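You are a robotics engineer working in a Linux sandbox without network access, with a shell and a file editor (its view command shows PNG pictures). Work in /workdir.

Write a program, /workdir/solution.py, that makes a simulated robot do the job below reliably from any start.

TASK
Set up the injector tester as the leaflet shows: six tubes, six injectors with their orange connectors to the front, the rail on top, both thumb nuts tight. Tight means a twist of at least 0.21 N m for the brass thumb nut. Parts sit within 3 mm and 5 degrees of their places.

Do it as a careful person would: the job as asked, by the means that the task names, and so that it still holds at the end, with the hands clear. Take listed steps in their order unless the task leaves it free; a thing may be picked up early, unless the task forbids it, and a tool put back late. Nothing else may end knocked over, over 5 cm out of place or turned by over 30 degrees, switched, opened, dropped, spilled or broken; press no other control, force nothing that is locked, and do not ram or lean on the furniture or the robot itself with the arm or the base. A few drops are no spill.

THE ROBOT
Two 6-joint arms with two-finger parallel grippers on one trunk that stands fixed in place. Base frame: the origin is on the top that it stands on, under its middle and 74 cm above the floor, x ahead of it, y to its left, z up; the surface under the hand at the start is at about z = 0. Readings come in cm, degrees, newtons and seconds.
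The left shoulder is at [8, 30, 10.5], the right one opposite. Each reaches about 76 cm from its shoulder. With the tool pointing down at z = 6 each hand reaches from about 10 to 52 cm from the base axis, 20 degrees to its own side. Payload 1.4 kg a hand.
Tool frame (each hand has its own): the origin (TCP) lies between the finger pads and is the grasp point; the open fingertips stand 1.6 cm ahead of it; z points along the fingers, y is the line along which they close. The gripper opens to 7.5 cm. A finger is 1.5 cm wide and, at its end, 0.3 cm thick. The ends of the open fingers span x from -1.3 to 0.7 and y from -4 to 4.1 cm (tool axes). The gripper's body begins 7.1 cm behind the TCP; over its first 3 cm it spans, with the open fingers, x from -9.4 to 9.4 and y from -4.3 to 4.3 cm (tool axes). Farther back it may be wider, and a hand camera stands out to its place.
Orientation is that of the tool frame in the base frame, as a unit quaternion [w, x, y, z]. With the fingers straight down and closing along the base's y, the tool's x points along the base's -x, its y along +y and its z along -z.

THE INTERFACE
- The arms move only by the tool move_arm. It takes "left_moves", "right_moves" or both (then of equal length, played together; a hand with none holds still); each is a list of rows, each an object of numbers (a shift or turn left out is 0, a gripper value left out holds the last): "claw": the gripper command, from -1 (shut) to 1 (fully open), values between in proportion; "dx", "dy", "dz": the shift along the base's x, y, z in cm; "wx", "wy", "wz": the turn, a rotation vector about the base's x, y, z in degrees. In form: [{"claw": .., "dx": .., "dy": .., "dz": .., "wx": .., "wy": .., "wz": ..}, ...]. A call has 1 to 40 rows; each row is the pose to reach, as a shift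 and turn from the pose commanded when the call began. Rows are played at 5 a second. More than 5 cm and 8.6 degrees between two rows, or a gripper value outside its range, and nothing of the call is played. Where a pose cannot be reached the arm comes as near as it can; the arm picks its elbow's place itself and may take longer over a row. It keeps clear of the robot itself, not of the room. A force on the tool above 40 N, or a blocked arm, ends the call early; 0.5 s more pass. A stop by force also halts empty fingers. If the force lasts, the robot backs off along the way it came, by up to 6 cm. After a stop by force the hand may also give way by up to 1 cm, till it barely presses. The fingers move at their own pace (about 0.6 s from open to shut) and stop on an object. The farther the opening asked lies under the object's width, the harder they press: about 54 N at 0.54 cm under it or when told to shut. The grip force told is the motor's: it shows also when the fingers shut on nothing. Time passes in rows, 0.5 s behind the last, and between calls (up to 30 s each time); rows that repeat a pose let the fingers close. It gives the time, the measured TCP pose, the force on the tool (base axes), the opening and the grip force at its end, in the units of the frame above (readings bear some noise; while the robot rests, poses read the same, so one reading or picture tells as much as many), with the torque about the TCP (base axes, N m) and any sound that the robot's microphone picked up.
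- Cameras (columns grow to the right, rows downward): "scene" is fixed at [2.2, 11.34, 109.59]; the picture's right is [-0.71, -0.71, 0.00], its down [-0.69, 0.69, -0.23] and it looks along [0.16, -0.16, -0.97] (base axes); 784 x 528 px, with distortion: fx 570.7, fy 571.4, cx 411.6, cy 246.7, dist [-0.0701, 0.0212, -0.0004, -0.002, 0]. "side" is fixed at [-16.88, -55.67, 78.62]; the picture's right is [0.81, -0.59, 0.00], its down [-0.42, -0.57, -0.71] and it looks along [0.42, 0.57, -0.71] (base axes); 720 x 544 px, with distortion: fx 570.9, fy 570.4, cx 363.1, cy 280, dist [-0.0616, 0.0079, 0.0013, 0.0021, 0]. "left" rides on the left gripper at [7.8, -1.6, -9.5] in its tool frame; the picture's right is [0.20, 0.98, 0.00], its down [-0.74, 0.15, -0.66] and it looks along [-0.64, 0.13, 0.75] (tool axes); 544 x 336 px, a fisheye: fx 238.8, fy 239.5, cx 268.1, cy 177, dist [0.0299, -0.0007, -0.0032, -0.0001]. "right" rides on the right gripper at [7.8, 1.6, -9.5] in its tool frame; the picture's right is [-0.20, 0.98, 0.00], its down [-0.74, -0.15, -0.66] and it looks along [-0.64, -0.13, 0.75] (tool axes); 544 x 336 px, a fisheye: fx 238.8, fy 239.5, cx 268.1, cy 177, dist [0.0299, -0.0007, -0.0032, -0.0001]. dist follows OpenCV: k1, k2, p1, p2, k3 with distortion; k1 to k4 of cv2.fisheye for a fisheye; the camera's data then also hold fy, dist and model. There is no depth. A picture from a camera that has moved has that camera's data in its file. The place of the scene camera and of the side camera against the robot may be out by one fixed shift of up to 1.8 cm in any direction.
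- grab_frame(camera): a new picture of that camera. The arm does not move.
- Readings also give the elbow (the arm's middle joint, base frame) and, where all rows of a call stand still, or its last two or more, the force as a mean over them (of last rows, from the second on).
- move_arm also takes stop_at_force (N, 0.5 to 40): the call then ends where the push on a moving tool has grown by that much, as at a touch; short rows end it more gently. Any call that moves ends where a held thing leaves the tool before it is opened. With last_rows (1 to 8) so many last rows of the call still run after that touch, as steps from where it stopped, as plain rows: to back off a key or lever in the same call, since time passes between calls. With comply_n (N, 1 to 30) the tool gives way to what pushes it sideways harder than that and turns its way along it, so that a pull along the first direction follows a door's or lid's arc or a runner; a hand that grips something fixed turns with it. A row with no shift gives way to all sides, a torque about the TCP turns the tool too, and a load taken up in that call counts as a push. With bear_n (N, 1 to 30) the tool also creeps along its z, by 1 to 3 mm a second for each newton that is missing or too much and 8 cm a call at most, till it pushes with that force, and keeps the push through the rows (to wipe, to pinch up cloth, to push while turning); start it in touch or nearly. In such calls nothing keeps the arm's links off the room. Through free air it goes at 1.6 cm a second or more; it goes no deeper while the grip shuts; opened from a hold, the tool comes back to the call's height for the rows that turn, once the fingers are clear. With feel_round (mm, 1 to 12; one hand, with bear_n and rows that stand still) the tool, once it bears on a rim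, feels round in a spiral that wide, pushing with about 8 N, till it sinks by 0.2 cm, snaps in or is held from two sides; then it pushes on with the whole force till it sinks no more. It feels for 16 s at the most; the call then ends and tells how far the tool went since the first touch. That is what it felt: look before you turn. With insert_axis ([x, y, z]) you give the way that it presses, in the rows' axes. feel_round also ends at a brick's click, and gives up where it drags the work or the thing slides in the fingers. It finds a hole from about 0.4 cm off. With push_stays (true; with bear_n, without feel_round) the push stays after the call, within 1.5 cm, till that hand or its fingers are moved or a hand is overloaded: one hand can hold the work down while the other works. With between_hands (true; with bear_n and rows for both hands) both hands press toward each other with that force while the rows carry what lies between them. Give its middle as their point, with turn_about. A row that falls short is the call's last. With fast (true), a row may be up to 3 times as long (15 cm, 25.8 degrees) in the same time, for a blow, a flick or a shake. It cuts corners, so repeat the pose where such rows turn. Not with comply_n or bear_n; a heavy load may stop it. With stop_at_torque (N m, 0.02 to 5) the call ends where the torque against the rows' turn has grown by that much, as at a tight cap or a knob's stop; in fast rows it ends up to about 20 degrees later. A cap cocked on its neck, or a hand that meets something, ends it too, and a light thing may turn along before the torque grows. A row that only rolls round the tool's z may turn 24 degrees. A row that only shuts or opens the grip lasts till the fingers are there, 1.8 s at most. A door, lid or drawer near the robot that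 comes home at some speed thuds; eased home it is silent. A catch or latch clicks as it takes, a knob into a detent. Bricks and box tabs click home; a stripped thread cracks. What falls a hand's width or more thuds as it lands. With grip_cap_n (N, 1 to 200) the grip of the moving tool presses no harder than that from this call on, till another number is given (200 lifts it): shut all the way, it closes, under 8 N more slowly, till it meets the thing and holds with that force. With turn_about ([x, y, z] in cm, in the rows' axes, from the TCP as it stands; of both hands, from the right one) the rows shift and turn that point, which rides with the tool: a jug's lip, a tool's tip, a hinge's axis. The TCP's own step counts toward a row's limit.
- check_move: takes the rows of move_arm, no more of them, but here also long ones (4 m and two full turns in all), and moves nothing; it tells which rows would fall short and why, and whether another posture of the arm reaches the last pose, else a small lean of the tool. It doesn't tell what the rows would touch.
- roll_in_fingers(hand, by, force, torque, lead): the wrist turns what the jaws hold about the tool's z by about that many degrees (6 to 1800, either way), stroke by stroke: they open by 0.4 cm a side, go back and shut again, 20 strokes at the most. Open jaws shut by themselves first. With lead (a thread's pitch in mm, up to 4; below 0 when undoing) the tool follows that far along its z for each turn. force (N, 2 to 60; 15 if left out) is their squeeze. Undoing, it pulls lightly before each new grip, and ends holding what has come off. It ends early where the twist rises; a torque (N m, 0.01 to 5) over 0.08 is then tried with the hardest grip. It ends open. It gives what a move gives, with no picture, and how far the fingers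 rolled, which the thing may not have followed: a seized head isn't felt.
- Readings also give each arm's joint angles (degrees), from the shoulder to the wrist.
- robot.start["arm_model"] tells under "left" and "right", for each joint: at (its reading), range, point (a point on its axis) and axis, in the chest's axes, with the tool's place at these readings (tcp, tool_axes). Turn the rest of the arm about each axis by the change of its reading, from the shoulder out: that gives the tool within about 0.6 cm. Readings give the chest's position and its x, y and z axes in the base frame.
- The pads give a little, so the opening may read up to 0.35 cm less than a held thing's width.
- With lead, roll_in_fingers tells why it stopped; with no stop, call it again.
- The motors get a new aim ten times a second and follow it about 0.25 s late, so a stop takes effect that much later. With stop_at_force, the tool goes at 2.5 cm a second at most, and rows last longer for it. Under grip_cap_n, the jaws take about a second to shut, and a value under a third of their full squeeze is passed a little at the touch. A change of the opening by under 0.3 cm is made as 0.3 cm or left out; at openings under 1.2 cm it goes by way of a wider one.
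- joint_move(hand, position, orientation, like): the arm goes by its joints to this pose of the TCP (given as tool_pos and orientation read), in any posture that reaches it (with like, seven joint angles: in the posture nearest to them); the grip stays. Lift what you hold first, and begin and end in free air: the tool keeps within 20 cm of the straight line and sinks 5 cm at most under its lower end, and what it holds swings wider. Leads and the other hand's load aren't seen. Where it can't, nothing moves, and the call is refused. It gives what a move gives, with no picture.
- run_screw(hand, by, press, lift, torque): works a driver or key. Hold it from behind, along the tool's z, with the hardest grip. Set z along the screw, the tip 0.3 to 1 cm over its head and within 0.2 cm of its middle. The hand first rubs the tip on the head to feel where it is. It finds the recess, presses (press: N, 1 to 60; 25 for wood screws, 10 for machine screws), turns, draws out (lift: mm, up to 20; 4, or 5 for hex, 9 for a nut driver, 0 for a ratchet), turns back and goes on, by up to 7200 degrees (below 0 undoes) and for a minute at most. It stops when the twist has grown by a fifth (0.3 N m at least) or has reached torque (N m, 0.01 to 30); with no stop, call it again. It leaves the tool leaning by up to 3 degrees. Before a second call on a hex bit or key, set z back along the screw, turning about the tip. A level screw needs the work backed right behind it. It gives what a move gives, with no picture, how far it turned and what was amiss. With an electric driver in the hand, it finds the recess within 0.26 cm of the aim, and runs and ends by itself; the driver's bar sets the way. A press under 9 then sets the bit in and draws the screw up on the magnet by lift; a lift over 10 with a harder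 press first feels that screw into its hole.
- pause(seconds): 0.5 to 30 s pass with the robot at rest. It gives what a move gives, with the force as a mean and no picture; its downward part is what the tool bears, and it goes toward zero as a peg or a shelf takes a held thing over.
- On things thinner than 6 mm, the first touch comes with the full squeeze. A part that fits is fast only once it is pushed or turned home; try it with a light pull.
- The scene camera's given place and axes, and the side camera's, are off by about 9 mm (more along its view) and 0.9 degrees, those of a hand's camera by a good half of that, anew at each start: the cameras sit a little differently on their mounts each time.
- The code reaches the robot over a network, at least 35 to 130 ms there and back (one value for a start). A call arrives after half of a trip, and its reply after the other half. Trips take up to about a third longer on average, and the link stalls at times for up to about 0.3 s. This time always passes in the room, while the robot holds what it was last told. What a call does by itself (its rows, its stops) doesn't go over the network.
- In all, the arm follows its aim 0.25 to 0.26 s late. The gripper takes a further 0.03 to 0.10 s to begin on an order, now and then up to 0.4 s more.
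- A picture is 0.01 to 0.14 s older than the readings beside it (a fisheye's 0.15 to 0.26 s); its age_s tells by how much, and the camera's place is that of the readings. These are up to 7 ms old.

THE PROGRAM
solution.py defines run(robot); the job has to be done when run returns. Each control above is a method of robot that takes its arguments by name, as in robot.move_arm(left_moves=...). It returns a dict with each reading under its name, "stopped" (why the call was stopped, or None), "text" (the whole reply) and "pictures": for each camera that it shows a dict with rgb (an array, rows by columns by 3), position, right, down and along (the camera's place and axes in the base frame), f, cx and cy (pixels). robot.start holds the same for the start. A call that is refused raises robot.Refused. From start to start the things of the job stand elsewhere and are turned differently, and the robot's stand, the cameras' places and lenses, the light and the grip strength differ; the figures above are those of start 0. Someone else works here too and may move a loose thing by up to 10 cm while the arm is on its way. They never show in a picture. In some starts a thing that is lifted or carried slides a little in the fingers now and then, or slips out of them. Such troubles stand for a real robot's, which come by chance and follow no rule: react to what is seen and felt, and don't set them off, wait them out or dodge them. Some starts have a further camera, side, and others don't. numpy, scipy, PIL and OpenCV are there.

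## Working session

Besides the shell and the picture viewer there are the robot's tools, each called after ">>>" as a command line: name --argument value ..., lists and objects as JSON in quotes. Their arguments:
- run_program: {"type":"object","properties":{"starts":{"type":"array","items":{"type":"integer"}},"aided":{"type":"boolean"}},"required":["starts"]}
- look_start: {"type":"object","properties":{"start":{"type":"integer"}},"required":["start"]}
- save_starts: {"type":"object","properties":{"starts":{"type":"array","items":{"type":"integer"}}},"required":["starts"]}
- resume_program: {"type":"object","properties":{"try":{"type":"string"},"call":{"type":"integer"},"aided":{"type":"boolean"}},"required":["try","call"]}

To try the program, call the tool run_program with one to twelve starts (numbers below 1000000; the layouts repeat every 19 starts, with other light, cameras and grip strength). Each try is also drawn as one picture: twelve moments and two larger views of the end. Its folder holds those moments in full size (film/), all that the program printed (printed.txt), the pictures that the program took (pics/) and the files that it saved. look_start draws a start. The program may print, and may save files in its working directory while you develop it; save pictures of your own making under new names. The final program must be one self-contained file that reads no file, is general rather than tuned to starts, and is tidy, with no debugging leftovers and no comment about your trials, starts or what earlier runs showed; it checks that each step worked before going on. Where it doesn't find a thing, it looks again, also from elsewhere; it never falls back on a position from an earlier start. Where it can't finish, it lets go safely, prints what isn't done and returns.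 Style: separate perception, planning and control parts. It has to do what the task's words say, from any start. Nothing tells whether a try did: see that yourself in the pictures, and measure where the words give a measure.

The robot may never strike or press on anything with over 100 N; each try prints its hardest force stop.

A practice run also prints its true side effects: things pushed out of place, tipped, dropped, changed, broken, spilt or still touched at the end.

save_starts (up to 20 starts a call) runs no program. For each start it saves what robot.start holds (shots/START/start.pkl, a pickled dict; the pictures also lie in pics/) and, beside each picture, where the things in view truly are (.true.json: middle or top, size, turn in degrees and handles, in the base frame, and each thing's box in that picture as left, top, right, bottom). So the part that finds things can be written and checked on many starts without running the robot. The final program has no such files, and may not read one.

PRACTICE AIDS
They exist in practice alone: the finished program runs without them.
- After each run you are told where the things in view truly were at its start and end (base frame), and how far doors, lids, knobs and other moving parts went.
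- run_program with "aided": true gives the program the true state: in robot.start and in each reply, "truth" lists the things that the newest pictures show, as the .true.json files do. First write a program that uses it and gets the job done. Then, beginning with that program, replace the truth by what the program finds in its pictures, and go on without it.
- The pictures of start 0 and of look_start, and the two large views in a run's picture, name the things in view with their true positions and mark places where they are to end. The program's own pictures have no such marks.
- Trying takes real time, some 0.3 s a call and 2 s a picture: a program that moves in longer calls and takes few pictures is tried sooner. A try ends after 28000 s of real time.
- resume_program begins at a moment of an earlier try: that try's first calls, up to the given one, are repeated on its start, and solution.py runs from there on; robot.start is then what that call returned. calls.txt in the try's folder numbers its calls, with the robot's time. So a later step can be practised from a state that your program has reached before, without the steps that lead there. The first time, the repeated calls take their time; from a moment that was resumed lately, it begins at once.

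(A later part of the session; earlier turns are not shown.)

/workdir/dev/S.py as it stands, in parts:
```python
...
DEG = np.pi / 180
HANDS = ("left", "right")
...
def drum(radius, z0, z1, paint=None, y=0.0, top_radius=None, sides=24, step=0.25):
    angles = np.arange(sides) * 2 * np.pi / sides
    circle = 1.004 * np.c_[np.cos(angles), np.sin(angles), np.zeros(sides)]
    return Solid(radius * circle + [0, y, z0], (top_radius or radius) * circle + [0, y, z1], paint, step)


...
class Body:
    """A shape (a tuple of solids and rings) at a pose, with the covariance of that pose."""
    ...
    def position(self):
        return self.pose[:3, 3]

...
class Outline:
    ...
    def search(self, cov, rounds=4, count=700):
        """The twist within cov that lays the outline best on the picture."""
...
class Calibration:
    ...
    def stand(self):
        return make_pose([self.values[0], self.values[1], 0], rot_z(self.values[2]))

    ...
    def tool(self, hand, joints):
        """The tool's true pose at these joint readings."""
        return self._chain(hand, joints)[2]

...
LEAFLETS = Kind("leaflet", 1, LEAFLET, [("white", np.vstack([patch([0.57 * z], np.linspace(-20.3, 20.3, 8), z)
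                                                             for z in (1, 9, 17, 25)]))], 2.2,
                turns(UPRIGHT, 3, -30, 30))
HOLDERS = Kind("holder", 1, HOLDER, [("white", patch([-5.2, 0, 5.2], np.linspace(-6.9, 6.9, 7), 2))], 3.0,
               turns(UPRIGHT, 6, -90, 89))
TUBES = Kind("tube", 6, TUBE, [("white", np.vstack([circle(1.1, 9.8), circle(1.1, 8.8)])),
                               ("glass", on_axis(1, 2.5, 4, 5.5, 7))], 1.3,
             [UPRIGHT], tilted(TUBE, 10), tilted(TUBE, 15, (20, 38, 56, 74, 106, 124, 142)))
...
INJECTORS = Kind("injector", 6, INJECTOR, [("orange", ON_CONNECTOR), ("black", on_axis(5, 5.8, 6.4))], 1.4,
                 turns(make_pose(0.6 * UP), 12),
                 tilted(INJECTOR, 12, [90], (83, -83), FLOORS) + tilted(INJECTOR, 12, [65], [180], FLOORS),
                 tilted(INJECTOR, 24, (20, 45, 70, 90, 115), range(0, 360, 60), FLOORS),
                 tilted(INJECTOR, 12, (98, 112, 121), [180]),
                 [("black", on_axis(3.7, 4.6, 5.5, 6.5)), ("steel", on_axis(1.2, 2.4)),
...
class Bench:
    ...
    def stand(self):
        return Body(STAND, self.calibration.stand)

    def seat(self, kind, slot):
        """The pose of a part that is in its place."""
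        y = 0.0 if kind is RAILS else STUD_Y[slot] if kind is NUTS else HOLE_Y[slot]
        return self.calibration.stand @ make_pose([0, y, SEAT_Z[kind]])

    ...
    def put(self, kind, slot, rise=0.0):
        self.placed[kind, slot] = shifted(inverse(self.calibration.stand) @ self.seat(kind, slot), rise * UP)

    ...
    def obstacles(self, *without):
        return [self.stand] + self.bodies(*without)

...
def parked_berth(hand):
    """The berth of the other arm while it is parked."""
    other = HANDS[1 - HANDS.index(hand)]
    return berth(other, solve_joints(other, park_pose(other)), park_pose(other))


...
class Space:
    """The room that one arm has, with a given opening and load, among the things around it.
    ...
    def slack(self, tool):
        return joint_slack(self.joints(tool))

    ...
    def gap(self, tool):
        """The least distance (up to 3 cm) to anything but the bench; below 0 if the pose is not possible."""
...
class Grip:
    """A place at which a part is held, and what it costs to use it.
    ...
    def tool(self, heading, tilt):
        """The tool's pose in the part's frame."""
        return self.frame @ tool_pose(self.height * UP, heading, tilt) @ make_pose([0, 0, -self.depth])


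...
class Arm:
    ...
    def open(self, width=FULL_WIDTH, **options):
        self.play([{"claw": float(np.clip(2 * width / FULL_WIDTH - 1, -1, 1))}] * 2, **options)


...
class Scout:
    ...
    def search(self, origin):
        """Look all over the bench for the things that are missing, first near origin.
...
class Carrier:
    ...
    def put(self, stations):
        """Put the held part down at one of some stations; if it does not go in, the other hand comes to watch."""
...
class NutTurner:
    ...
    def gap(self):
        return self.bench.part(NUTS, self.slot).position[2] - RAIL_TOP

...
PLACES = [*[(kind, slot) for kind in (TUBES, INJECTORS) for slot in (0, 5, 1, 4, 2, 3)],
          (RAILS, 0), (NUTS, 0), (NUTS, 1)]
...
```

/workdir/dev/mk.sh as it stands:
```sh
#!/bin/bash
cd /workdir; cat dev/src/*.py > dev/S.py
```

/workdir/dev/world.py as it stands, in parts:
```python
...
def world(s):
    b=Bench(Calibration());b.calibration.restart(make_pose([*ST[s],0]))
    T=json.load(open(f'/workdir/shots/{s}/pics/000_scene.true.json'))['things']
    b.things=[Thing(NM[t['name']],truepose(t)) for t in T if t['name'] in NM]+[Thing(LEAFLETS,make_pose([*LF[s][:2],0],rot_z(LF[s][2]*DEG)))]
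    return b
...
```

```bash
cd /workdir; cat dev/src/75_eyes.py; cat dev/src/78_scout.py
```

```text
# ======================================================================================
# Control: taking pictures and keeping the bench up to date
# ======================================================================================

BENCH_AREA = (2, -82), (72, 86)


class Sight:
    """A hand's picture, the grippers and loads that may stand in its way, and the tool's pose with its covariance."""

    def __init__(self, picture, screens, tool, cov):
        self.picture, self.screens, self.tool, self.cov = picture, screens, tool, cov

    def doubt(self, pose):
        """Covariance that the camera's uncertain place adds to what the picture tells about a pose."""
        carry = adjoint(inverse(pose) @ self.tool)
        return carry @ self.cov @ carry.T


class Eyes:
    """Takes the pictures and hands them to perception."""

    def __init__(self, rig, bench):
        self.rig, self.bench = rig, bench
        self.scene_in_stand = None
        self.lenses = {}

    def hide_arms(self, picture, arms):
        """Leave out what some arms hide. Returns their grippers and loads."""
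        screens = []
        for arm in arms:
            picture.cover(np.vstack(arm_balls(arm.hand, arm.joints, arm.tool)[:2]) * [1, 1, 1, 1.2])
            screens += arm.bodies(arm.tool)
        return screens

    def scene(self):
        """A top view of the whole bench, and what stands in its way."""
        pose = None if self.scene_in_stand is None else self.bench.stand.pose @ self.scene_in_stand
        picture = self.rig.picture("scene", pose)
        screens = self.hide_arms(picture, self.rig.arms.values())
        return TopView(picture, *BENCH_AREA), screens

    def find_stand(self, arm=None):
        """Find the stand in the scene picture, or in that of an arm, and start the calibration from there."""
        view, screens = self.scene()
        scene_pose = view.picture.pose
        if arm:
            view = TopView(self.rig.picture(arm.hand, arm.tool @ arm.mount), *BENCH_AREA)
        matches = [fit_body(view.picture, STAND, rough.pose, on_bench(rough.pose, 0.5, 1, 1.0), screens)
                   for rough in find(view, STANDS, screens, rise=1.0)]
        match = max(matches, key=lambda match: match.quality * match.count, default=None)
        if match is None or match.quality < 0.5:
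            return False
        self.rig.calibration.restart(match.pose)
        self.scene_in_stand = inverse(match.pose) @ scene_pose
        return True

    def survey(self, upset, kinds=KINDS):
        """Bring the loose things up to date from the scene picture."""
        view, screens = self.scene()
        self.bench.take_in(view, screens, kinds, upset, 0.3)
        note('survey', [(t.kind.name[:3], t.trust, *pz(t.pose)[[0, 1, 4]].round().astype(int).tolist()) for t in self.bench.things])  #D
        overlay('survey', view.picture, self.bench.obstacles(), screens, 1.5)  #D

    def find_mount(self, arm):
        """Find how the camera sits on the hand from the outline of the fingers."""
        design = camera_mount(arm.hand)
        picture = self.rig.picture(arm.hand)
        picture.pose = design
        match = fit_outline(picture, arm.bodies(np.eye(4)), [], design, spread(np.array([0.3, 0.3, 0.55]), 0.35))
        arm.mount = design @ inverse(match.pose) @ design
        note('mount', match.quality, tw(design, arm.mount))  #D
        return match.quality > 0.7

    def look(self, arm, strained=False):
        """Take a hand's picture, and trim the tool's pose where it shows the stand.

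        The calibration learns from it too, unless the arm is strained by a touch or by the rail's weight.
        """
        arm.trim = np.eye(4)
        calibration, tool = self.rig.calibration, arm.tool
        strained = strained or (arm.load is not None and arm.load.kind is RAILS)
        picture = self.rig.picture(arm.hand, tool @ arm.mount)
        others = self.hide_arms(picture, [self.rig.other(arm)])
        landmarks, keys = self.bench.landmarks()
        screens = others + arm.bodies(tool) + self.bench.bodies(*keys)
        cov = calibration.uncertainty(arm.hand, arm.joints) + strained * spread(0.12, 0.4)
        fit = fit_outline if calibration.count(arm.hand) else fit_from_afar
        for scale in (1, 4):
            match = fit(picture, landmarks, screens, tool, scale * cov)
            if match.count < 80:
                break
            note('look', arm.hand, match.count, match.quality, tw(tool, tool @ inverse(match.pose) @ tool))  #D
            if match.quality > 0.5:
                in_stand = inverse(calibration.stand) @ tool @ inverse(match.pose) @ tool
                if not strained:
                    calibration.add(arm.hand, arm.joints, in_stand, match.information)
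                arm.trim = inverse(arm.tool) @ calibration.stand @ in_stand
                cov = match.cov
                break
        picture.pose = arm.tool @ arm.mount
        return Sight(picture, others + arm.bodies(arm.tool), arm.tool, cov)

    def preview(self, arm, tool):
        """A stand-in for the picture that a hand would take at a tool pose."""
        if arm.hand not in self.lenses:
            self.lenses[arm.hand] = self.rig.picture(arm.hand)
        picture = self.lenses[arm.hand]
        picture.pose, picture.open[:] = tool @ arm.mount, 1
        self.hide_arms(picture, [self.rig.other(arm)])
        return picture

    def look_around(self, sight, point, kinds, reach=15):
        """Bring the things near a point up to date from a hand's picture."""
        self.bench.take_in(TopView(sight.picture, point[:2] - reach, point[:2] + reach), sight.screens, kinds, PROPPED)
        note('around', point, [(t.kind.name[:3], t.trust, *pz(t.pose).round(1).tolist()) for t in self.bench.things if t.kind in kinds])  #D
        overlay('around', sight.picture, self.bench.obstacles(), sight.screens)  #D

    def locate(self, sight, body, cov, *without):
        """Fit one body in a sight; without names it among the bench's things."""
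        return fit_body(sight.picture, body.shape, body.pose, cov + sight.doubt(body.pose),
                        sight.screens + self.bench.obstacles(*without))

    def see_again(self, sight, thing, shift, lenience=0.0):
        """Look for a loose thing within about shift of its pose, and bring that up to date if it is there."""
        kind, upright = thing.kind, tilt_of(thing.pose) < 0.1
        expected = Body(thing.shape, make_pose(thing.position, rot_z(yaw_of(thing.pose))) if upright else thing.pose)
        turn = 120 * shift / kind.size
        spin = 0.01 if kind in (TUBES, NUTS) else turn
        yaw = spin if abs(thing.pose[2, 2]) > 0.99 else turn
        covs = [on_bench(expected.pose, scale * shift, scale * yaw, 0.1 + 0.1 * scale * shift) for scale in (0.6, 1.6)]
        match = best_match(self.locate(sight, expected, cov, thing) for cov in covs)
        if kind.rests[PROPPED] and not upright:
            free = self.locate(sight, expected, spread(shift, 0.7 * np.array([turn, turn, spin])), thing)
            match = free if free.quality > match.quality + 0.04 else match
        note('  see', thing.kind.name, thing.trust, match.quality, match.count, match.share, tw(thing.pose, match.pose))  #D
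        if is_seen(kind, match, lenience):
            thing.pose = match.pose
        return match

    def examine(self, sights, thing):
        """Find the way of resting that suits all of some near sights of a thing best. Returns whether it is there."""
        kind, middle, poses = thing.kind, thing.middle, []
        for sight in sights:
            view = TopView(sight.picture, middle[:2] - kind.size - 3, middle[:2] + kind.size + 3)
            poses += [match.pose for match in self.bench.matches(view, sight.screens, kind, PROPPED, near=middle)]
            poses.append(self.see_again(sight, thing, 0.7).pose)
            if kind is TUBES:
                thing.pose = thing.pose @ END_FOR_END
                poses.append(self.see_again(sight, thing, 0.7).pose)
        fits = [[self.locate(sight, Body(kind.shape, pose), on_bench(pose, 0.15, 3, 0.07, 0.5), thing)
                 for sight in sights] for pose in poses]
        merits = [np.mean([match.quality for match in matches]) - RARITY[kind.upset(pose)]
                  for pose, matches in zip(poses, fits)]
        thing.pose, matches = poses[np.argmax(merits)], fits[np.argmax(merits)]
        note('examine', kind.name, np.array(merits), [round(tilt_of(p) / DEG) for p in poses], pz(thing.pose), tr(kind.name, thing.surface.mean(0)))  #D
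        return any(is_seen(kind, match) for match in matches) and all(
            match.quality > 0.45 or match.share < 0.5 for match in matches)

    def measure_load(self, arm, sight):
        """Find how the part sits in the fingers, where it may have slid. Returns whether it was seen there."""
        load, tool = arm.load, arm.tool
        load.pose = between_pads(load.pose)
        gripper, part = arm.bodies(tool)
        spin = np.r_[0, 0, 0, load.pose[:3, 2]] * (DEG if load.kind in (INJECTORS, RAILS) else 0)
        best, seen = None, False
        for shift, pitch, turn, least in ((0.08, 0.7, 2, 0.3), (0.35, 4, 5, 0.42), (0.7, 12, 12, 0.5)):
            cov = spread(np.array([shift, 0.03, shift]), np.array([load.grip.rock, pitch, load.grip.rock]))
            match = fit_outline(sight.picture, [part], [gripper] + self.bench.obstacles(), tool,
                                cov + np.outer(spin, spin) * turn**2)
            note('  load', shift, match.quality, match.count, tw(tool, match.pose))  #D
            if best is None or match.quality > best.quality + 0.04:
                best, seen = match, match.quality > least
            elif best.quality > 0.7:
                break
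        if seen:
            load.pose, load.cov = inverse(tool) @ best.pose @ load.pose, best.cov
        overlay('load', sight.picture, [*arm.bodies(tool), *self.bench.obstacles()])  #D
        return seen

    def watch_load(self, arm, sight):
        """After measure_load, correct the part's pose by where the other hand's camera sees it."""
        view = self.look(self.rig.other(arm))
        in_hand = 4 * arm.load.cov + spread(0.06, 0.3)
        both = sight.cov + in_hand + view.doubt(arm.tool)
        screens = [body for body in view.screens if body.shape is not arm.load.shape] + self.bench.obstacles()
        match = best_match(fit_outline(view.picture, arm.bodies(arm.tool)[1:], screens, arm.tool, scale * both)
                           for scale in (0.3, 1, 3))
        note('watch', match.quality, match.count, tw(arm.tool, match.pose))  #D
        if match.quality > 0.66:
            pull = np.linalg.solve(both, twist_between(arm.tool, match.pose))
            arm.trim = arm.trim @ from_twist(sight.cov @ pull)
            arm.load.pose = from_twist(in_hand @ pull) @ arm.load.pose
        overlay('watch', view.picture, [*arm.bodies(arm.tool), *self.bench.obstacles()])  #D

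    def check_part(self, sight, kind, slot, spin_deg, least=0.55):
        """Look for a part at its seat. Returns the match, and whether it shows the part in place."""
        expected = self.bench.part(kind, slot)
        turn = 4 if kind is INJECTORS else 0.01
        tilt = min(0.7, 7 / kind.size)
        snug = spread(0.07, np.array([tilt, 0.7, turn]))
        doubts = [(expected, spread(np.array([0.2, 0.2, 0.6]), np.array([4 * tilt, 3, 3 * turn])))]
        if kind is TUBES:
            doubts.append((Body(TUBE, expected.pose @ END_FOR_END), snug))
        match = self.locate(sight, expected, snug, (kind, slot))
        other = best_match(self.locate(sight, body, cov, (kind, slot)) for body, cov in doubts)
        if other.quality > match.quality + 0.08:
            match = other
        miss = twist_between(expected.pose, match.pose)
        note('check', kind.name, slot, match.quality, match.count, match.share, 'LOOSE' if match is other else '', tw(expected.pose, match.pose), tr(kind.name, transform(match.pose, kind.middle)))  #D
        return match, bool(match.quality > least and match.share > 0.3 and abs(miss[5]) < spin_deg * DEG
                           and np.linalg.norm(miss[:3]) < 0.27 and np.linalg.norm(miss[3:5]) < 3.5 * DEG)


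# ======================================================================================
# Control: going about and looking
# ======================================================================================

CRUISE = 11.5


class Scout:
    """Leads the arms about the bench, and takes their cameras to where something has to be looked at."""

    def __init__(self, rig, bench, eyes):
        self.rig, self.bench, self.eyes = rig, bench, eyes
        self.seeds = itertools.count()
        self.vain_searches = 0

    def try_travel(self, arm, pose, height=CRUISE, obstacles=()):
        """Go to a pose if there is a free way among the things and some further obstacles."""
        way = self.rig.space(arm, self.bench.obstacles() + list(obstacles), load=arm.load).way(arm.tool, pose, height)
        if way:
            arm.move(way)
            arm.trim = np.eye(4)
        return way is not None

    def travel(self, arm, pose):
        """Go to a pose; an arm that is hemmed in first feels its way upward."""
        for _ in range(3):
            if self.try_travel(arm, pose):
                return
            arm.feel_upward()
        raise Trouble(f"there is no free way for the {arm.hand} arm")

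    def park(self, arm):
        if np.linalg.norm(arm.tool[:3, 3] - park_pose(arm.hand)[:3, 3]) > 5:
            self.travel(arm, park_pose(arm.hand))

    def post(self, arm, point, distances, slopes_deg, lowest, merit, obstacles=()):
        """Take an arm's camera to the best of some places from which it sees a point. Returns whether it got there."""
        space = self.rig.space(arm, self.bench.obstacles() + list(obstacles), FULL_WIDTH)
        poses = viewpoints(space, point, distances, slopes_deg, lowest, next(self.seeds))
        merits = [merit(pose) for pose in poses]
        note('post', arm.hand, len(poses), max(merits, default=0))  #D
        if not any(merits[k] > 0 and self.try_travel(arm, poses[k], obstacles=obstacles)
                   for k in np.argsort(merits)[:-4:-1]):
            return False
        if arm.width < FULL_WIDTH - 0.5:
            arm.open()
        return True

    def calibrate(self, arm):
        """Look at the stand from its long side, and then from the places where the arm is least well known.

        The loose things move with the stand's estimate. An arm that has not seen it gives them all a wide berth.
        """
        calibration = self.rig.calibration

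        def merit(tool):
            if not calibration.count(arm.hand):
                return broadside_merit(self.eyes.preview(arm, tool), self.bench.stand, arm.bodies(tool))
            return np.linalg.det(calibration.uncertainty(arm.hand, calibration.joints(arm.hand, tool)))

        for attempt in range(10):
            stand, count = calibration.stand, calibration.count(arm.hand)
            point = transform(stand, [0, (0, 5, -5)[attempt % 3], 3])
            blurred = [] if count else [Body(body.shape, shifted(body.pose, step)) for body in self.bench.obstacles()
                                        for step in circle(4 / (1 + attempt), 0, 6)]
            if count < 6 and self.post(arm, point, (20, 36), (20, 65), CRUISE + 2, merit, blurred):
                self.eyes.look(arm)
                for thing in self.bench.things:
                    thing.pose = calibration.stand @ inverse(stand) @ thing.pose

    def post_watcher(self, arm):
        """Bring the other hand's camera to where it sees this hand's part from another side, if it can."""
        watcher, (gripper, part) = self.rig.other(arm), arm.bodies(arm.tool)

        def merit(tool):
            screens = [gripper, Body(gripper_shape(watcher.hand, FULL_WIDTH), tool)]
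            return side_view_merit(self.eyes.preview(watcher, tool), part, screens, (arm.tool @ arm.mount)[:3, 3])

        return self.post(watcher, part.position, (20, 40), (35, 85), 6, merit, arm.bodies(shifted(arm.tool, -5 * UP)))

    def view(self, body, slopes_deg, without=None, beside=None):
        """A near and open sight of a body from one of the hands, or None.

        without names the body among the bench's things; beside is an earlier sight from which this one should differ.
        """
        point = body.surface.mean(0)
        for arm in sorted(self.rig.arms.values(), key=lambda arm: abs(np.linalg.norm(point - arm_base(arm.hand)) - 36)):
            def merit(tool):
                screens = [Body(gripper_shape(arm.hand, FULL_WIDTH), tool), *self.bench.obstacles(without)]
                return near_view_merit(self.eyes.preview(arm, tool), body, screens, beside and beside.picture)

            self.park(self.rig.other(arm))
            if self.post(arm, point, (17, 34), slopes_deg, CRUISE, merit):
                return self.eyes.look(arm)
        return None

    def settle_doubt(self, thing):
        """Look at a thing from near and from two sides; it is confirmed, found nearby or forgotten."""
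        sight = self.view(thing, (10, 50), thing) or self.view(thing, (0, 75), thing)
        if sight is None and thing.kind not in SEAT_Z:
            thing.trust = BELIEVED
            return
        sights = sight and [sight, *filter(None, [self.view(thing, (10, 65), thing, sight)])]
        if sight and self.eyes.examine(sights, thing) and not self.bench.has_twin(thing):
            thing.trust = CONFIRMED
            overlay('sure', sight.picture, self.bench.obstacles(), sight.screens)  #D
            return
        self.bench.things.remove(thing)
        if sight:
            self.eyes.look_around(sight, thing.middle, self.bench.missing())

    def settle_doubts(self):
        for _ in range(12):
            if doubted := [thing for thing in self.bench.things if thing.trust == DOUBTED]:
                self.settle_doubt(doubted[0])

    def search(self, origin):
        """Look all over the bench for the things that are missing, first near origin.

        While an arm is out, the scene camera sees what that arm hides when it is parked.
        """
        places = patch((10, 28, 46), self.bench.stand.position[1] + np.arange(-50, 51, 20), 0)
        places = sorted(places, key=lambda place: np.linalg.norm(place[:2] - origin[:2]))
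        for count, place in enumerate([origin * [1, 1, 0]] * 2 + places):
            if not self.bench.missing() or self.vain_searches > 2:
                return
            if sight := self.view(Body(HOLDER, make_pose(place)), (0, 45)):
                self.eyes.look_around(sight, place, self.bench.missing())
                if count % 3 == 1:
                    self.eyes.survey(FALLEN, self.bench.missing())
                self.settle_doubts()
        self.vain_searches += 1

    def inspect(self, keys, spin_deg=3.5):
        """Look at placed parts from up to four places. Returns the best match for each that never shows in place."""
        matches, sight = {key: [] for key in keys}, None
        for key in [key for key in keys for _ in range(4)]:
            if key in matches and (sight := self.view(self.bench.part(*key), (45, 85), key, sight)):
                for other in list(matches):
                    # Faint matches count if they keep agreeing and no better one shows the part elsewhere.
                    faint = [match.quality for match in matches[other] if match.share > 0.3]
                    least = np.clip(max(faint) - 0.08, 0.36, 0.55) if len(faint) > 1 else 0.55
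                    match, seated = self.eyes.check_part(sight, *other, spin_deg, least)
                    matches[other].append(match)
                    if seated:
                        del matches[other]
                overlay('inspect', sight.picture, self.bench.obstacles(), sight.screens)  #D
        return {key: best_match(seen) for key, seen in matches.items() if seen}
```

```bash
cd /workdir; sed -n 1,25p dev/src/26_things.py; sed -n 1,75p dev/src/62_grasp.py | grep -n "class Grip" ; sed -n '/^class Grip/,/^class Stroke/p' dev/src/62_grasp.py; sed -n '/^class Space/,/def way/p' dev/src/60_space.py; cat dev/t_pinch.py; grep -h "SHUT" runs/040_*/notes.txt | awk '{print $3, $NF}' | sort | uniq -c | tr '\n' ';'
```

```text
# The stand's frame lies under its middle on the bench; x points to its back, y along it to the left.
HOLE_PITCH = 4.6
HOLE_Y = HOLE_PITCH * (2.5 - np.arange(6))
STUD_Y = (15.2, -15.2)
FLOOR_Z = 2.0
PLATE_Z = 6.7
STUD_TOP = 20.5

STAND = (block(4.99, 19.5, 0.05, 0.37, "slate"), block(3.89, 16.93, 0.41, 1.98, "blue"),
         block(2.7, 17.02, 2.63, 2.66, "steel"), block(2.71, 17.0, PLATE_Z - 0.03, PLATE_Z, "steel"),
         *[drum(0.38, PLATE_Z, STUD_TOP, "any", y, sides=12, step=0.25) for y in STUD_Y],
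         *[Ring([0, y, z], 1.57, "any", 0.18) for y in HOLE_Y for z in (2.63, 6.66)])


# A part's frame lies in the middle of its foot, and is turned like the stand's once it is in place.
def connector():
    slant = make_pose([0, 0, 3.574], rot_y(0.378 - np.pi / 2))
    half = np.array([[0.546, -0.61], [0.546, 0.61], [0.417, 0.74], [-0.417, 0.74]])
    faces = [np.c_[np.vstack([half, -half]), np.full(8, z)] for z in (0.5, 2.414)]
    return Solid(*[transform(slant, face) for face in faces], "orange", 0.2)


TUBE = (drum(1.49, 0, 8.2, "glass"), drum(1.5, 8.2, 10, "white"), Ring([0, 0, 9.96], 0.725, "any", 0.06),
        *[Graduation(z, 1.5) for z in np.arange(1.22, 8, 1.56)])
END_FOR_END = make_pose(10 * UP, rot_y(np.pi))
58:class Grip:
class Grip:
    """A place at which a part is held, and what it costs to use it.

    The point at height on the z axis of a frame in the part lies depth ahead of the TCP, where the part is width
    wide. There the part may rock by about rock degrees between the pads.
    """

    def __init__(self, height, depth, width, tilts, headings=range(-180, 180, 10), cost=0.0, rock=0.3, frame=UPRIGHT):
        self.height, self.depth, self.width, self.cost, self.rock = height, depth, width, cost, rock
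        self.tilts, self.headings, self.frame = np.arange(tilts[0], tilts[1] + 1, 7.5), headings, frame

    def is_felt(self, opening):
        """Whether shut fingers with this opening have the part between them."""
        return -0.4 < opening - self.width < 0.2

    def tool(self, heading, tilt):
        """The tool's pose in the part's frame."""
        return self.frame @ tool_pose(self.height * UP, heading, tilt) @ make_pose([0, 0, -self.depth])


NUT_RIM = Grip(1.39, 0.7, 2.78, (-45, 180))
GRIPS = {TUBES: [Grip(9.1, 0.3, 3.0, (-60, 120)), Grip(5.0, 0.4, 3.0, (-120, 120), cost=6),
                 *[Grip(height, 1.05, 3.0, (-150, 150), cost=10) for height in (9.1, 5.0, 1.2)]],
         INJECTORS: [Grip(4.2, 0.7, 1.88, (-60, 60), (-180, -170, -10, 0, 10, 170)),
                     Grip(6.25, 0.95, 1.38, (-105, 105), cost=5, rock=1.0),
                     Grip(2.2, 0.95, 1.86, (-120, 120), cost=12),
                     Grip(6.25, 1.2, 1.38, (-135, 135), (-97, -83, 83, 97), cost=9, rock=1.0),
                     Grip(2.2, 1.2, 1.86, (-135, 135), (-97, -83, 83, 97), cost=13)],
         RAILS: [Grip(3.5, 0.9, 1.4, (-45, 90), range(-70, 71, 10), rock=1.0),
                 Grip(1.6, 0.3, 2.54, (-45, 60), (-90, 90), cost=2),
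                 *[Grip(0.5, 0.3, 2.54, (-30, 45), (-90, 90), cost=6, frame=make_pose([0, y, 1.27], rot_y(-np.pi / 2)))
                   for y in (2.2, -2.2)]],
         NUTS: [NUT_RIM, Grip(1.05, 1.15, 2.78, (-172.5, 180), cost=8), Grip(0.8, 1.0, 2.78, (120, 240), cost=6)]}
SYMMETRY_DEG = {TUBES: 10, INJECTORS: 360, RAILS: 180, NUTS: 10}


class Hold:
    """One way for a hand to hold a part: a tool pose in the part's frame, and those that its symmetry makes alike."""

    def __init__(self, kind, hand, grip, tool, cost=0.0):
        self.kind, self.hand, self.grip, self.cost = kind, hand, grip, cost
        self.tools = turns(tool, SYMMETRY_DEG[kind], 0, 359)

    def fits(self):
        """Whether the part is clear of the hand, but for the pads."""
        points = transform(inverse(self.tools[0]), surface_points(self.kind.shape))
        balls = HAND_BALLS[self.hand]
        return (cdist(points, balls[:, :3]) > balls[:, 3]).all() and all(
            Body(gripper_shape(self.hand, round(self.grip.width + play, 1)), np.eye(4)).distance(points).min() > 0
            for play in (0.1, 0.8, 1.5))


@functools.lru_cache(maxsize=None)
def holds_of(kind):
    """All holds for a kind. In the cheap ones the tool is steep and the camera sees the part's side and front."""
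    holds = []
    for hand, grip in itertools.product(HANDS, GRIPS[kind]):
        for heading, tilt in itertools.product(grip.headings, grip.tilts):
            if -SYMMETRY_DEG[kind] <= 2 * heading < SYMMETRY_DEG[kind]:
                cost = grip.cost + min((tilt / 30) ** 2, 6) + 6 * (tilt < 0) + (kind is INJECTORS) * (heading / 64) ** 2
                holds.append(Hold(kind, hand, grip, grip.tool(heading * DEG, tilt * DEG), cost))
    return sorted(filter(Hold.fits, holds), key=lambda hold: hold.cost)


class Stroke:
class Space:
    """The room that one arm has, with a given opening and load, among the things around it.

    inroad is how far the arm may enter the ample room that is otherwise kept round the trunk.
    """

    def __init__(self, hand, calibration, obstacles, balls, width, load=None, inroad=0.0):
        self.hand, self.calibration = hand, calibration
        things = as_balls(obstacles)
        self.balls = np.vstack([things, balls, TRUNK_BALLS - [0, 0, 0, inroad]])
        self.high_points = things[things[:, 2] > 6, :3]
        carried = [Body(gripper_shape(hand, round(width, 1)), np.eye(4))] + ([load] if load else [])
        solids = [(body.pose, solid) for body in carried for solid in body.solids]
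        self.normals = np.vstack([solid.normals @ pose[:3, :3].T for pose, solid in solids])
        self.offsets = np.hstack([solid.offsets + solid.normals @ pose[:3, :3].T @ pose[:3, 3]
                                  for pose, solid in solids])
        self.firsts = np.cumsum([0] + [len(solid.offsets) for _, solid in solids[:-1]])
        self.corners = np.vstack([transform(pose, solid.corners) for pose, solid in solids])

    def joints(self, tool):
        return self.calibration.joints(self.hand, tool)

    def slack(self, tool):
        return joint_slack(self.joints(tool))

    def lowest(self, tool):
        """Height of the lowest point of the gripper, its camera and its load."""
        camera = HAND_BALLS[self.hand][-1]
        return min(transform(tool, self.corners)[:, 2].min(), transform(tool, camera[:3])[2] - camera[3])

    def gap(self, tool):
        """The least distance (up to 3 cm) to anything but the bench; below 0 if the pose is not possible."""
        joints = self.joints(tool)
        if joint_slack(joints) < 0 or self.lowest(tool) < -0.3:
            return -9.0
        near, far, middle = arm_balls(self.hand, joints, tool)
        to_middle = cdist(middle[:, :3], self.high_points) - middle[:, 3:]
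        balls = np.vstack([self.balls, near])
        to_links = (cdist(far[:, :3], balls[:, :3]) - far[:, 3:]).min(0) - balls[:, 3]
        local = transform(inverse(tool), balls[:, :3])
        reach = balls[:, 3:] + 3
        close = np.all((local > self.corners.min(0) - reach) & (local < self.corners.max(0) + reach), 1)
        heights = local[close] @ self.normals.T - self.offsets
        to_hand = np.maximum.reduceat(heights, self.firsts, 1).min(1) - balls[close, 3]
        return min(to_middle.min(initial=to_links.min()) - 0.5, to_hand.min(initial=3.0))

    def least_gap(self, poses, enough=-np.inf):
        """The least gap over some poses; the search ends at the first that is under enough."""
        least = 3.0
        for pose in poses:
            least = min(least, self.gap(pose))
            if least < enough:
                break
        return least

    def raised(self, tool, height, inward=0.0):
        """A pose above tool, tilted outward as far as the wrist needs, with nothing below height."""
        out, wanted = unit((tool[:3, 3] - arm_base(self.hand)) * [1, 1, 0]), np.clip(self.slack(tool) - 0.5, 1, 3)
        for back, tilt in itertools.product((0, 4, 8), DEG * np.arange(0, 70, 4)):
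            turn = Rotation.from_rotvec(tilt * np.cross(out, UP)).as_matrix()
            pose = make_pose(tool[:3, 3] - (inward + back) * out, turn @ tool[:3, :3])
            pose = shifted(pose, max(0, height - self.lowest(pose)) * UP)
            if self.slack(pose) > wanted:
                return pose
        return None

    def swing(self, start, end):
        """Poses on the way on which all joints turn evenly."""
        first, last = self.joints(start), self.joints(end)
        count = int(np.max(np.abs(last - first) / DEG / [2.5, 2.5, 3, 4, 4, 5])) + 1
        return [self.calibration.tool(self.hand, joints) for joints in np.linspace(first, last, count + 1)[1:]]

    def passable(self, way, start, margin):
        """Whether a way keeps the margin, but for its ends, which may lie nearer to things."""
        ends = [(pose, min(self.gap(pose), self.lowest(pose)) - 0.15) for pose in (start, way[-1])]
        for pose in way[len(way) // 2::4] + way[::-1]:
            needed = min([margin] + [gap + 0.1 * np.linalg.norm(pose[:3, 3] - end[:3, 3]) for end, gap in ends])
            if min(self.gap(pose), self.lowest(pose)) < max(needed, -1):
                return False
        return True

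    def way(self, start, end, height=0.0, margin=1.5):
from world import *
for s in (0,1,2,9,13,14,18):
    b=world(s);b.things=[t for t in b.things if t.kind in(LEAFLETS,HOLDERS)]
    for k,slot in PLACES: b.put(k,slot)
    out=[]
    for slot in range(6):
        sp=[Space(h,b.calibration,b.obstacles((INJECTORS,slot)),parked_berth(h),PINCH_WIDTH) for h in HANDS]
        p=plan_pinch(sp,b.seat(INJECTORS,slot))
        if p: S_=sp[HANDS.index(p[0])];w=S_.way(park_pose(p[0]),p[1]@PINCH_BACK,CRUISE)
        out.append(p and f'{p[0][0]}{hd(p[1])[1]}/s{S_.slack(p[1]):.0f}/g{S_.gap(p[1]):.2f}/{w and len(w)}')
    print(s,*out)
      3 1.38 105.00;      1 1.38 135.00;      2 1.39 105.00;      1 1.39 113.00;      3 1.39 120.00;     47 1.40 105.00;     10 1.40 113.00;      8 1.40 120.00;      6 1.40 128.00;      7 1.40 135.00;     13 1.41 105.00;      2 1.41 113.00;      6 1.41 120.00;      2 1.41 128.00;      5 1.43 105.00;      1 1.43 113.00;      3 1.44 105.00;
```

```bash
cd /workdir; sed -n '/^class Bench/,/def take_in/p' dev/src/57_bench.py | head -110; sed -n '/^class Match/,/^def /p;/^def best_match/,/^def /p;/^def fit_body/,/^def /p' dev/src/40_fit.py dev/src/55_survey.py | head -80
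```

```text
class Bench:
    """The stand, the parts that are in place in it, and the loose things around it."""

    def __init__(self, calibration):
        self.calibration = calibration
        self.things = []
        self.placed = {}

    @property
    def stand(self):
        return Body(STAND, self.calibration.stand)

    def seat(self, kind, slot):
        """The pose of a part that is in its place."""
        y = 0.0 if kind is RAILS else STUD_Y[slot] if kind is NUTS else HOLE_Y[slot]
        return self.calibration.stand @ make_pose([0, y, SEAT_Z[kind]])

    def part(self, kind, slot):
        return Body(kind.shape, self.calibration.stand @ self.placed[kind, slot])

    def put(self, kind, slot, rise=0.0):
        self.placed[kind, slot] = shifted(inverse(self.calibration.stand) @ self.seat(kind, slot), rise * UP)

    def loosen(self, kind, slot, pose):
        """Count a placed part as a loose thing at a pose, or as lost if there is none."""
        del self.placed[kind, slot]
        if pose is not None:
            self.things.append(Thing(kind, pose, CONFIRMED))

    def has_twin(self, thing):
        """Whether a thing is only another sighting of one that is trusted."""
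        return any(other.trust != DOUBTED and np.linalg.norm(other.middle - thing.middle) < 1.3
                   for other in self.loose(thing.kind) if other is not thing)

    def is_in_stand(self, pose):
        x, y, z = transform(inverse(self.calibration.stand), pose[:3, 3])
        return abs(x) < 2.5 and abs(y) < 17 and z > 1.5 and abs(pose[2, 2]) > 0.92

    def occupants(self, kind, pose):
        """The loose things of a kind that are in the way of another one at a pose."""
        return [thing for thing in self.loose(kind) if thing.distance(Body(kind.shape, pose).surface).min() < 0.2]

    def loose(self, kind):
        return [thing for thing in self.things if thing.kind is kind]

    def bodies(self, *without):
        """All but the stand, and but some loose things or (kind, slot) pairs."""
        return ([self.part(*key) for key in self.placed if key not in without]
                + [thing for thing in self.things if thing not in without])

    def obstacles(self, *without):
        return [self.stand] + self.bodies(*without)

    def landmarks(self):
        """The stand and the parts that it holds in known poses, and the keys of these parts."""
        keys = [key for key in self.placed if key[0] is not NUTS]
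        return [self.stand] + [self.part(*key) for key in keys], keys

    def missing(self):
        """The kinds of which fewer things are known than there are."""
        return [kind for kind in KINDS if len(self.loose(kind)) + sum(k is kind for k, _ in self.placed) < kind.number]

    def is_possible(self, kind, pose, upset):
        """Whether a thing can rest at a pose: not inside a big thing, not in the air, and not propped on nothing."""
        body = Body(kind.shape, pose)
        big = [self.stand] + [thing for thing in self.things if thing.kind in KINDS[:min(2, KINDS.index(kind))]]
        if any(other.distance(transform(pose, kind.core)).min() < 0 for other in big):
            return False
        supports = big if body.bottom > 1 else self.obstacles() if upset == PROPPED else None
        return supports is None or any(other.distance(body.surface).min() < 0.8 for other in supports)

    def matches(self, view, screens, kind, upset, rise=0.1, near=None):
        """The good matches for the things of a kind in a top view, or for those near a point; the best come first."""
        def is_wanted(kind, pose, level):
            return ((near is None or np.linalg.norm((transform(pose, kind.middle) - near)[:2]) < 2.2 + 0.08 * kind.size)
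                    and self.is_possible(kind, pose, level))

        hiding = screens + self.obstacles(*[t for t in self.things if t.kind is kind or t.kind is not LEAFLETS])
        return sorted((match for match in find(view, kind, hiding, upset, rise, is_wanted)
                       if match.quality >= FOUND[kind] and match.share > 0.4), key=lambda match: -match.quality)

    def take_in(self, view, screens, kinds, upset, rise=0.1):
class Match:
    """The result of a fit: the frame's pose and what the picture told about it.

    count points of the outline, a share of all, lie open to the camera; quality is how many of these lie on edges.
    """

    def __init__(self, pose, precision, information, quality, outline):
        self.pose, self.information, self.quality = pose, information, quality
        self.cov = np.linalg.inv(precision + information)
        self.count, self.share = len(outline), outline.share


def best_match(matches):
def best_match(matches):
    return max(matches, key=lambda match: match.quality)


EDGE_NOISE = 1.5


def fit_outline(picture, bodies, screens, frame, cov):
def fit_body(picture, shape, pose, cov, screens=()):
    return fit_outline(picture, [Body(shape, pose)], screens, pose, cov)


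def fit_from_afar(picture, landmarks, screens, frame, cov):
```

```bash
cd /workdir/dev; cat world.py | head -30; cat > t_twirl.py <<'EOF'
from world import *
import sys,time
for s in (0,1,9,13,14,18):
    b=world(s);b.things=[t for t in b.things if t.kind in(LEAFLETS,HOLDERS)]
    for k,slot in PLACES: b.put(k,slot)
    out=[]
    for slot in range(6):
        ring=Body((drum(2.55,3.6,5.0),),b.seat(INJECTORS,slot))
        res=[]
        for h in HANDS:
            sp=Space(h,b.calibration,b.obstacles((TUBES,slot))+[ring],parked_berth(h),3.8)
            for height,depth in ((9.1,1.0),(7.8,1.0),(6.8,1.0)):
              g=Grip(height,depth,3.0,(0,0))
              for tilt in (45,52,60,67,75,82):
                def ok(hh):
                    t=b.seat(TUBES,slot)@g.tool(hh*DEG,tilt*DEG)
                    return sp.slack(t)>3 and sp.gap(t)>0.15
                for free,run in itertools.groupby(range(44,-45,-4),ok):
                    run=list(run)
                    if free: res.append((run[0]-run[-1],h[0],height,tilt,run[0]))
        out.append(max(res,default=None))
    print(s,np.round(b.stand.position[1]),*out,flush=True)
EOF
./mk.sh; time python3 t_twirl.py
```

```text
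from util import *
NM={'measuring tube':TUBES,'fuel injector':INJECTORS,'red fuel rail':RAILS,'brass thumb nut':NUTS,'injector holder':HOLDERS}
ST={0:(32,0),1:(31.5,5),2:(32,-5),3:(31.5,6),4:(32,-4),5:(31,-5),6:(31.5,5),7:(31.5,5),8:(31,-4),9:(31.5,24.7),10:(31.5,-4.5),11:(31,-5.5),12:(31.5,4.5),13:(21.5,-4.2),14:(31.5,-25),15:(31.5,5),16:(31.5,-4.5),17:(31.5,-5),18:(26,28.9)}
LF={0:(57,4,7),1:(54,-4,-8),2:(59,-17,3),3:(55,-2,4),4:(57,-9,0),5:(53,2,0),6:(55,16,-7),7:(57,17,1),8:(57,-12,0),9:(57,16,-3),10:(58,-9,-2),11:(59,-5,-2),12:(53,-8,-2),13:(44,-9,-4),14:(53,-30,5),15:(55,10,-4),16:(55,-8,-1),17:(57,-11,5),18:(49,18,2)}
def truepose(t):
    k=NM[t['name']];c=t['centre'];p=make_pose([c[0],c[1],t['foot_top_z'][0]],rot_z((t['yaw']+90)*DEG))
    return p@make_pose([.75,0,0]) if k is INJECTORS else p
def world(s):
    b=Bench(Calibration());b.calibration.restart(make_pose([*ST[s],0]))
    T=json.load(open(f'/workdir/shots/{s}/pics/000_scene.true.json'))['things']
    b.things=[Thing(NM[t['name']],truepose(t)) for t in T if t['name'] in NM]+[Thing(LEAFLETS,make_pose([*LF[s][:2],0],rot_z(LF[s][2]*DEG)))]
    return b
def hd(tool):
    y=tool[:3,1];az=np.arctan2(-y[0],y[1]);return round(az/DEG),round(np.arctan2(tool[:3,2]@[np.cos(az),np.sin(az),0],-tool[2,2])/DEG)
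0 0.0 (20, 'r', 7.8, 82, 8) (16, 'r', 7.8, 82, 8) (16, 'r', 7.8, 82, 8) (16, 'r', 7.8, 82, 8) (16, 'l', 7.8, 82, 8) (20, 'l', 7.8, 82, 12)
1 5.0 (16, 'r', 7.8, 82, 8) (16, 'r', 7.8, 82, 8) (16, 'r', 7.8, 82, 8) (16, 'r', 7.8, 82, 8) (16, 'r', 7.8, 82, 8) (24, 'l', 7.8, 82, 16)
9 25.0 None None None (4, 'r', 7.8, 82, 8) (16, 'r', 7.8, 82, 8) (36, 'r', 7.8, 82, 28)
13 -4.0 (8, 'r', 6.8, 75, 4) None None (4, 'l', 6.8, 75, 4) (8, 'l', 7.8, 82, 0) (0, 'r', 6.8, 75, -4)
14 -25.0 (36, 'l', 7.8, 82, 8) (16, 'l', 7.8, 82, 8) (4, 'l', 7.8, 82, -4) None None None
18 29.0 (4, 'l', 7.8, 75, -20) None None None None (16, 'r', 7.8, 82, 28)
real	0m30.564s
user	0m26.294s
sys	0m4.192s
```

```bash
cd /workdir; python3 - <<'EOF'
import glob,re,numpy as np,collections
E=[];W=collections.defaultdict(list)
for f in glob.glob('runs/040_*/notes.txt'):
    w=None
    for l in open(f):
        if m:=re.search(r'SHUT (\S+)',l): w=m[1]
        if m:=re.search(r'SPIN (\d) (\S+) (\S+) true (\S+)',l):
            if abs(float(m[4]))<80:
                E.append((float(m[2])-float(m[4]),float(m[3])))
                if w: W[w].append((int(float(m[4])),round(float(m[2]))))
            w=None
E=np.array(E);print(len(E),E.mean(0),E.std(0),np.percentile(E[:,0],[0,2,10,90,98,100]),np.percentile(E[:,1],[0,2,10,50]))
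for w in sorted(W): print(w,collections.Counter(t for t,_ in W[w]).most_common(), max(abs(m) for _,m in W[w]))
EOF
cat dev/ed.py; sed -n 150,157p dev/src/62_grasp.py
```

```text
238 [-0.27743697  0.73819328] [1.10778896 0.05034015] [-2.62   -2.2764 -1.618   1.233   2.0134  3.05  ] [0.59 0.64 0.67 0.74]
1.38 [(0, 3), (1, 1)] 1
1.39 [(0, 5), (1, 1)] 2
1.40 [(0, 36), (1, 25), (-1, 12), (2, 3), (-2, 1), (3, 1)] 3
1.41 [(0, 11), (1, 5), (-1, 5), (2, 1), (-2, 1)] 2
1.43 [(-1, 3), (1, 3)] 2
1.44 [(1, 3)] 2
def sub(f,a,b):
    f=f if '/' in f or f.endswith('.py') else __import__('glob').glob(f'/workdir/dev/src/{f}*')[0]
    s=open(f).read(); assert a in s,(f,a); open(f,'w').write(s.replace(a,b))


# Tool poses in an injector's frame with the fingertips beside its connector. The flatter ones get farther
# under the rail.
PINCHES = [tool_pose([x, 0, z], 0, tilt * DEG) @ make_pose([0, 0, -1.6])
           for tilt, x, z in ((75, -1.2, 3.9), (67, -1.35, 3.9), (60, -1.55, 3.9), (52, -1.75, 3.8), (45, -2.0, 3.7))]
PINCH_BACK = make_pose([0, 0, -2.5])
PINCH_WIDTH = 3.6
```

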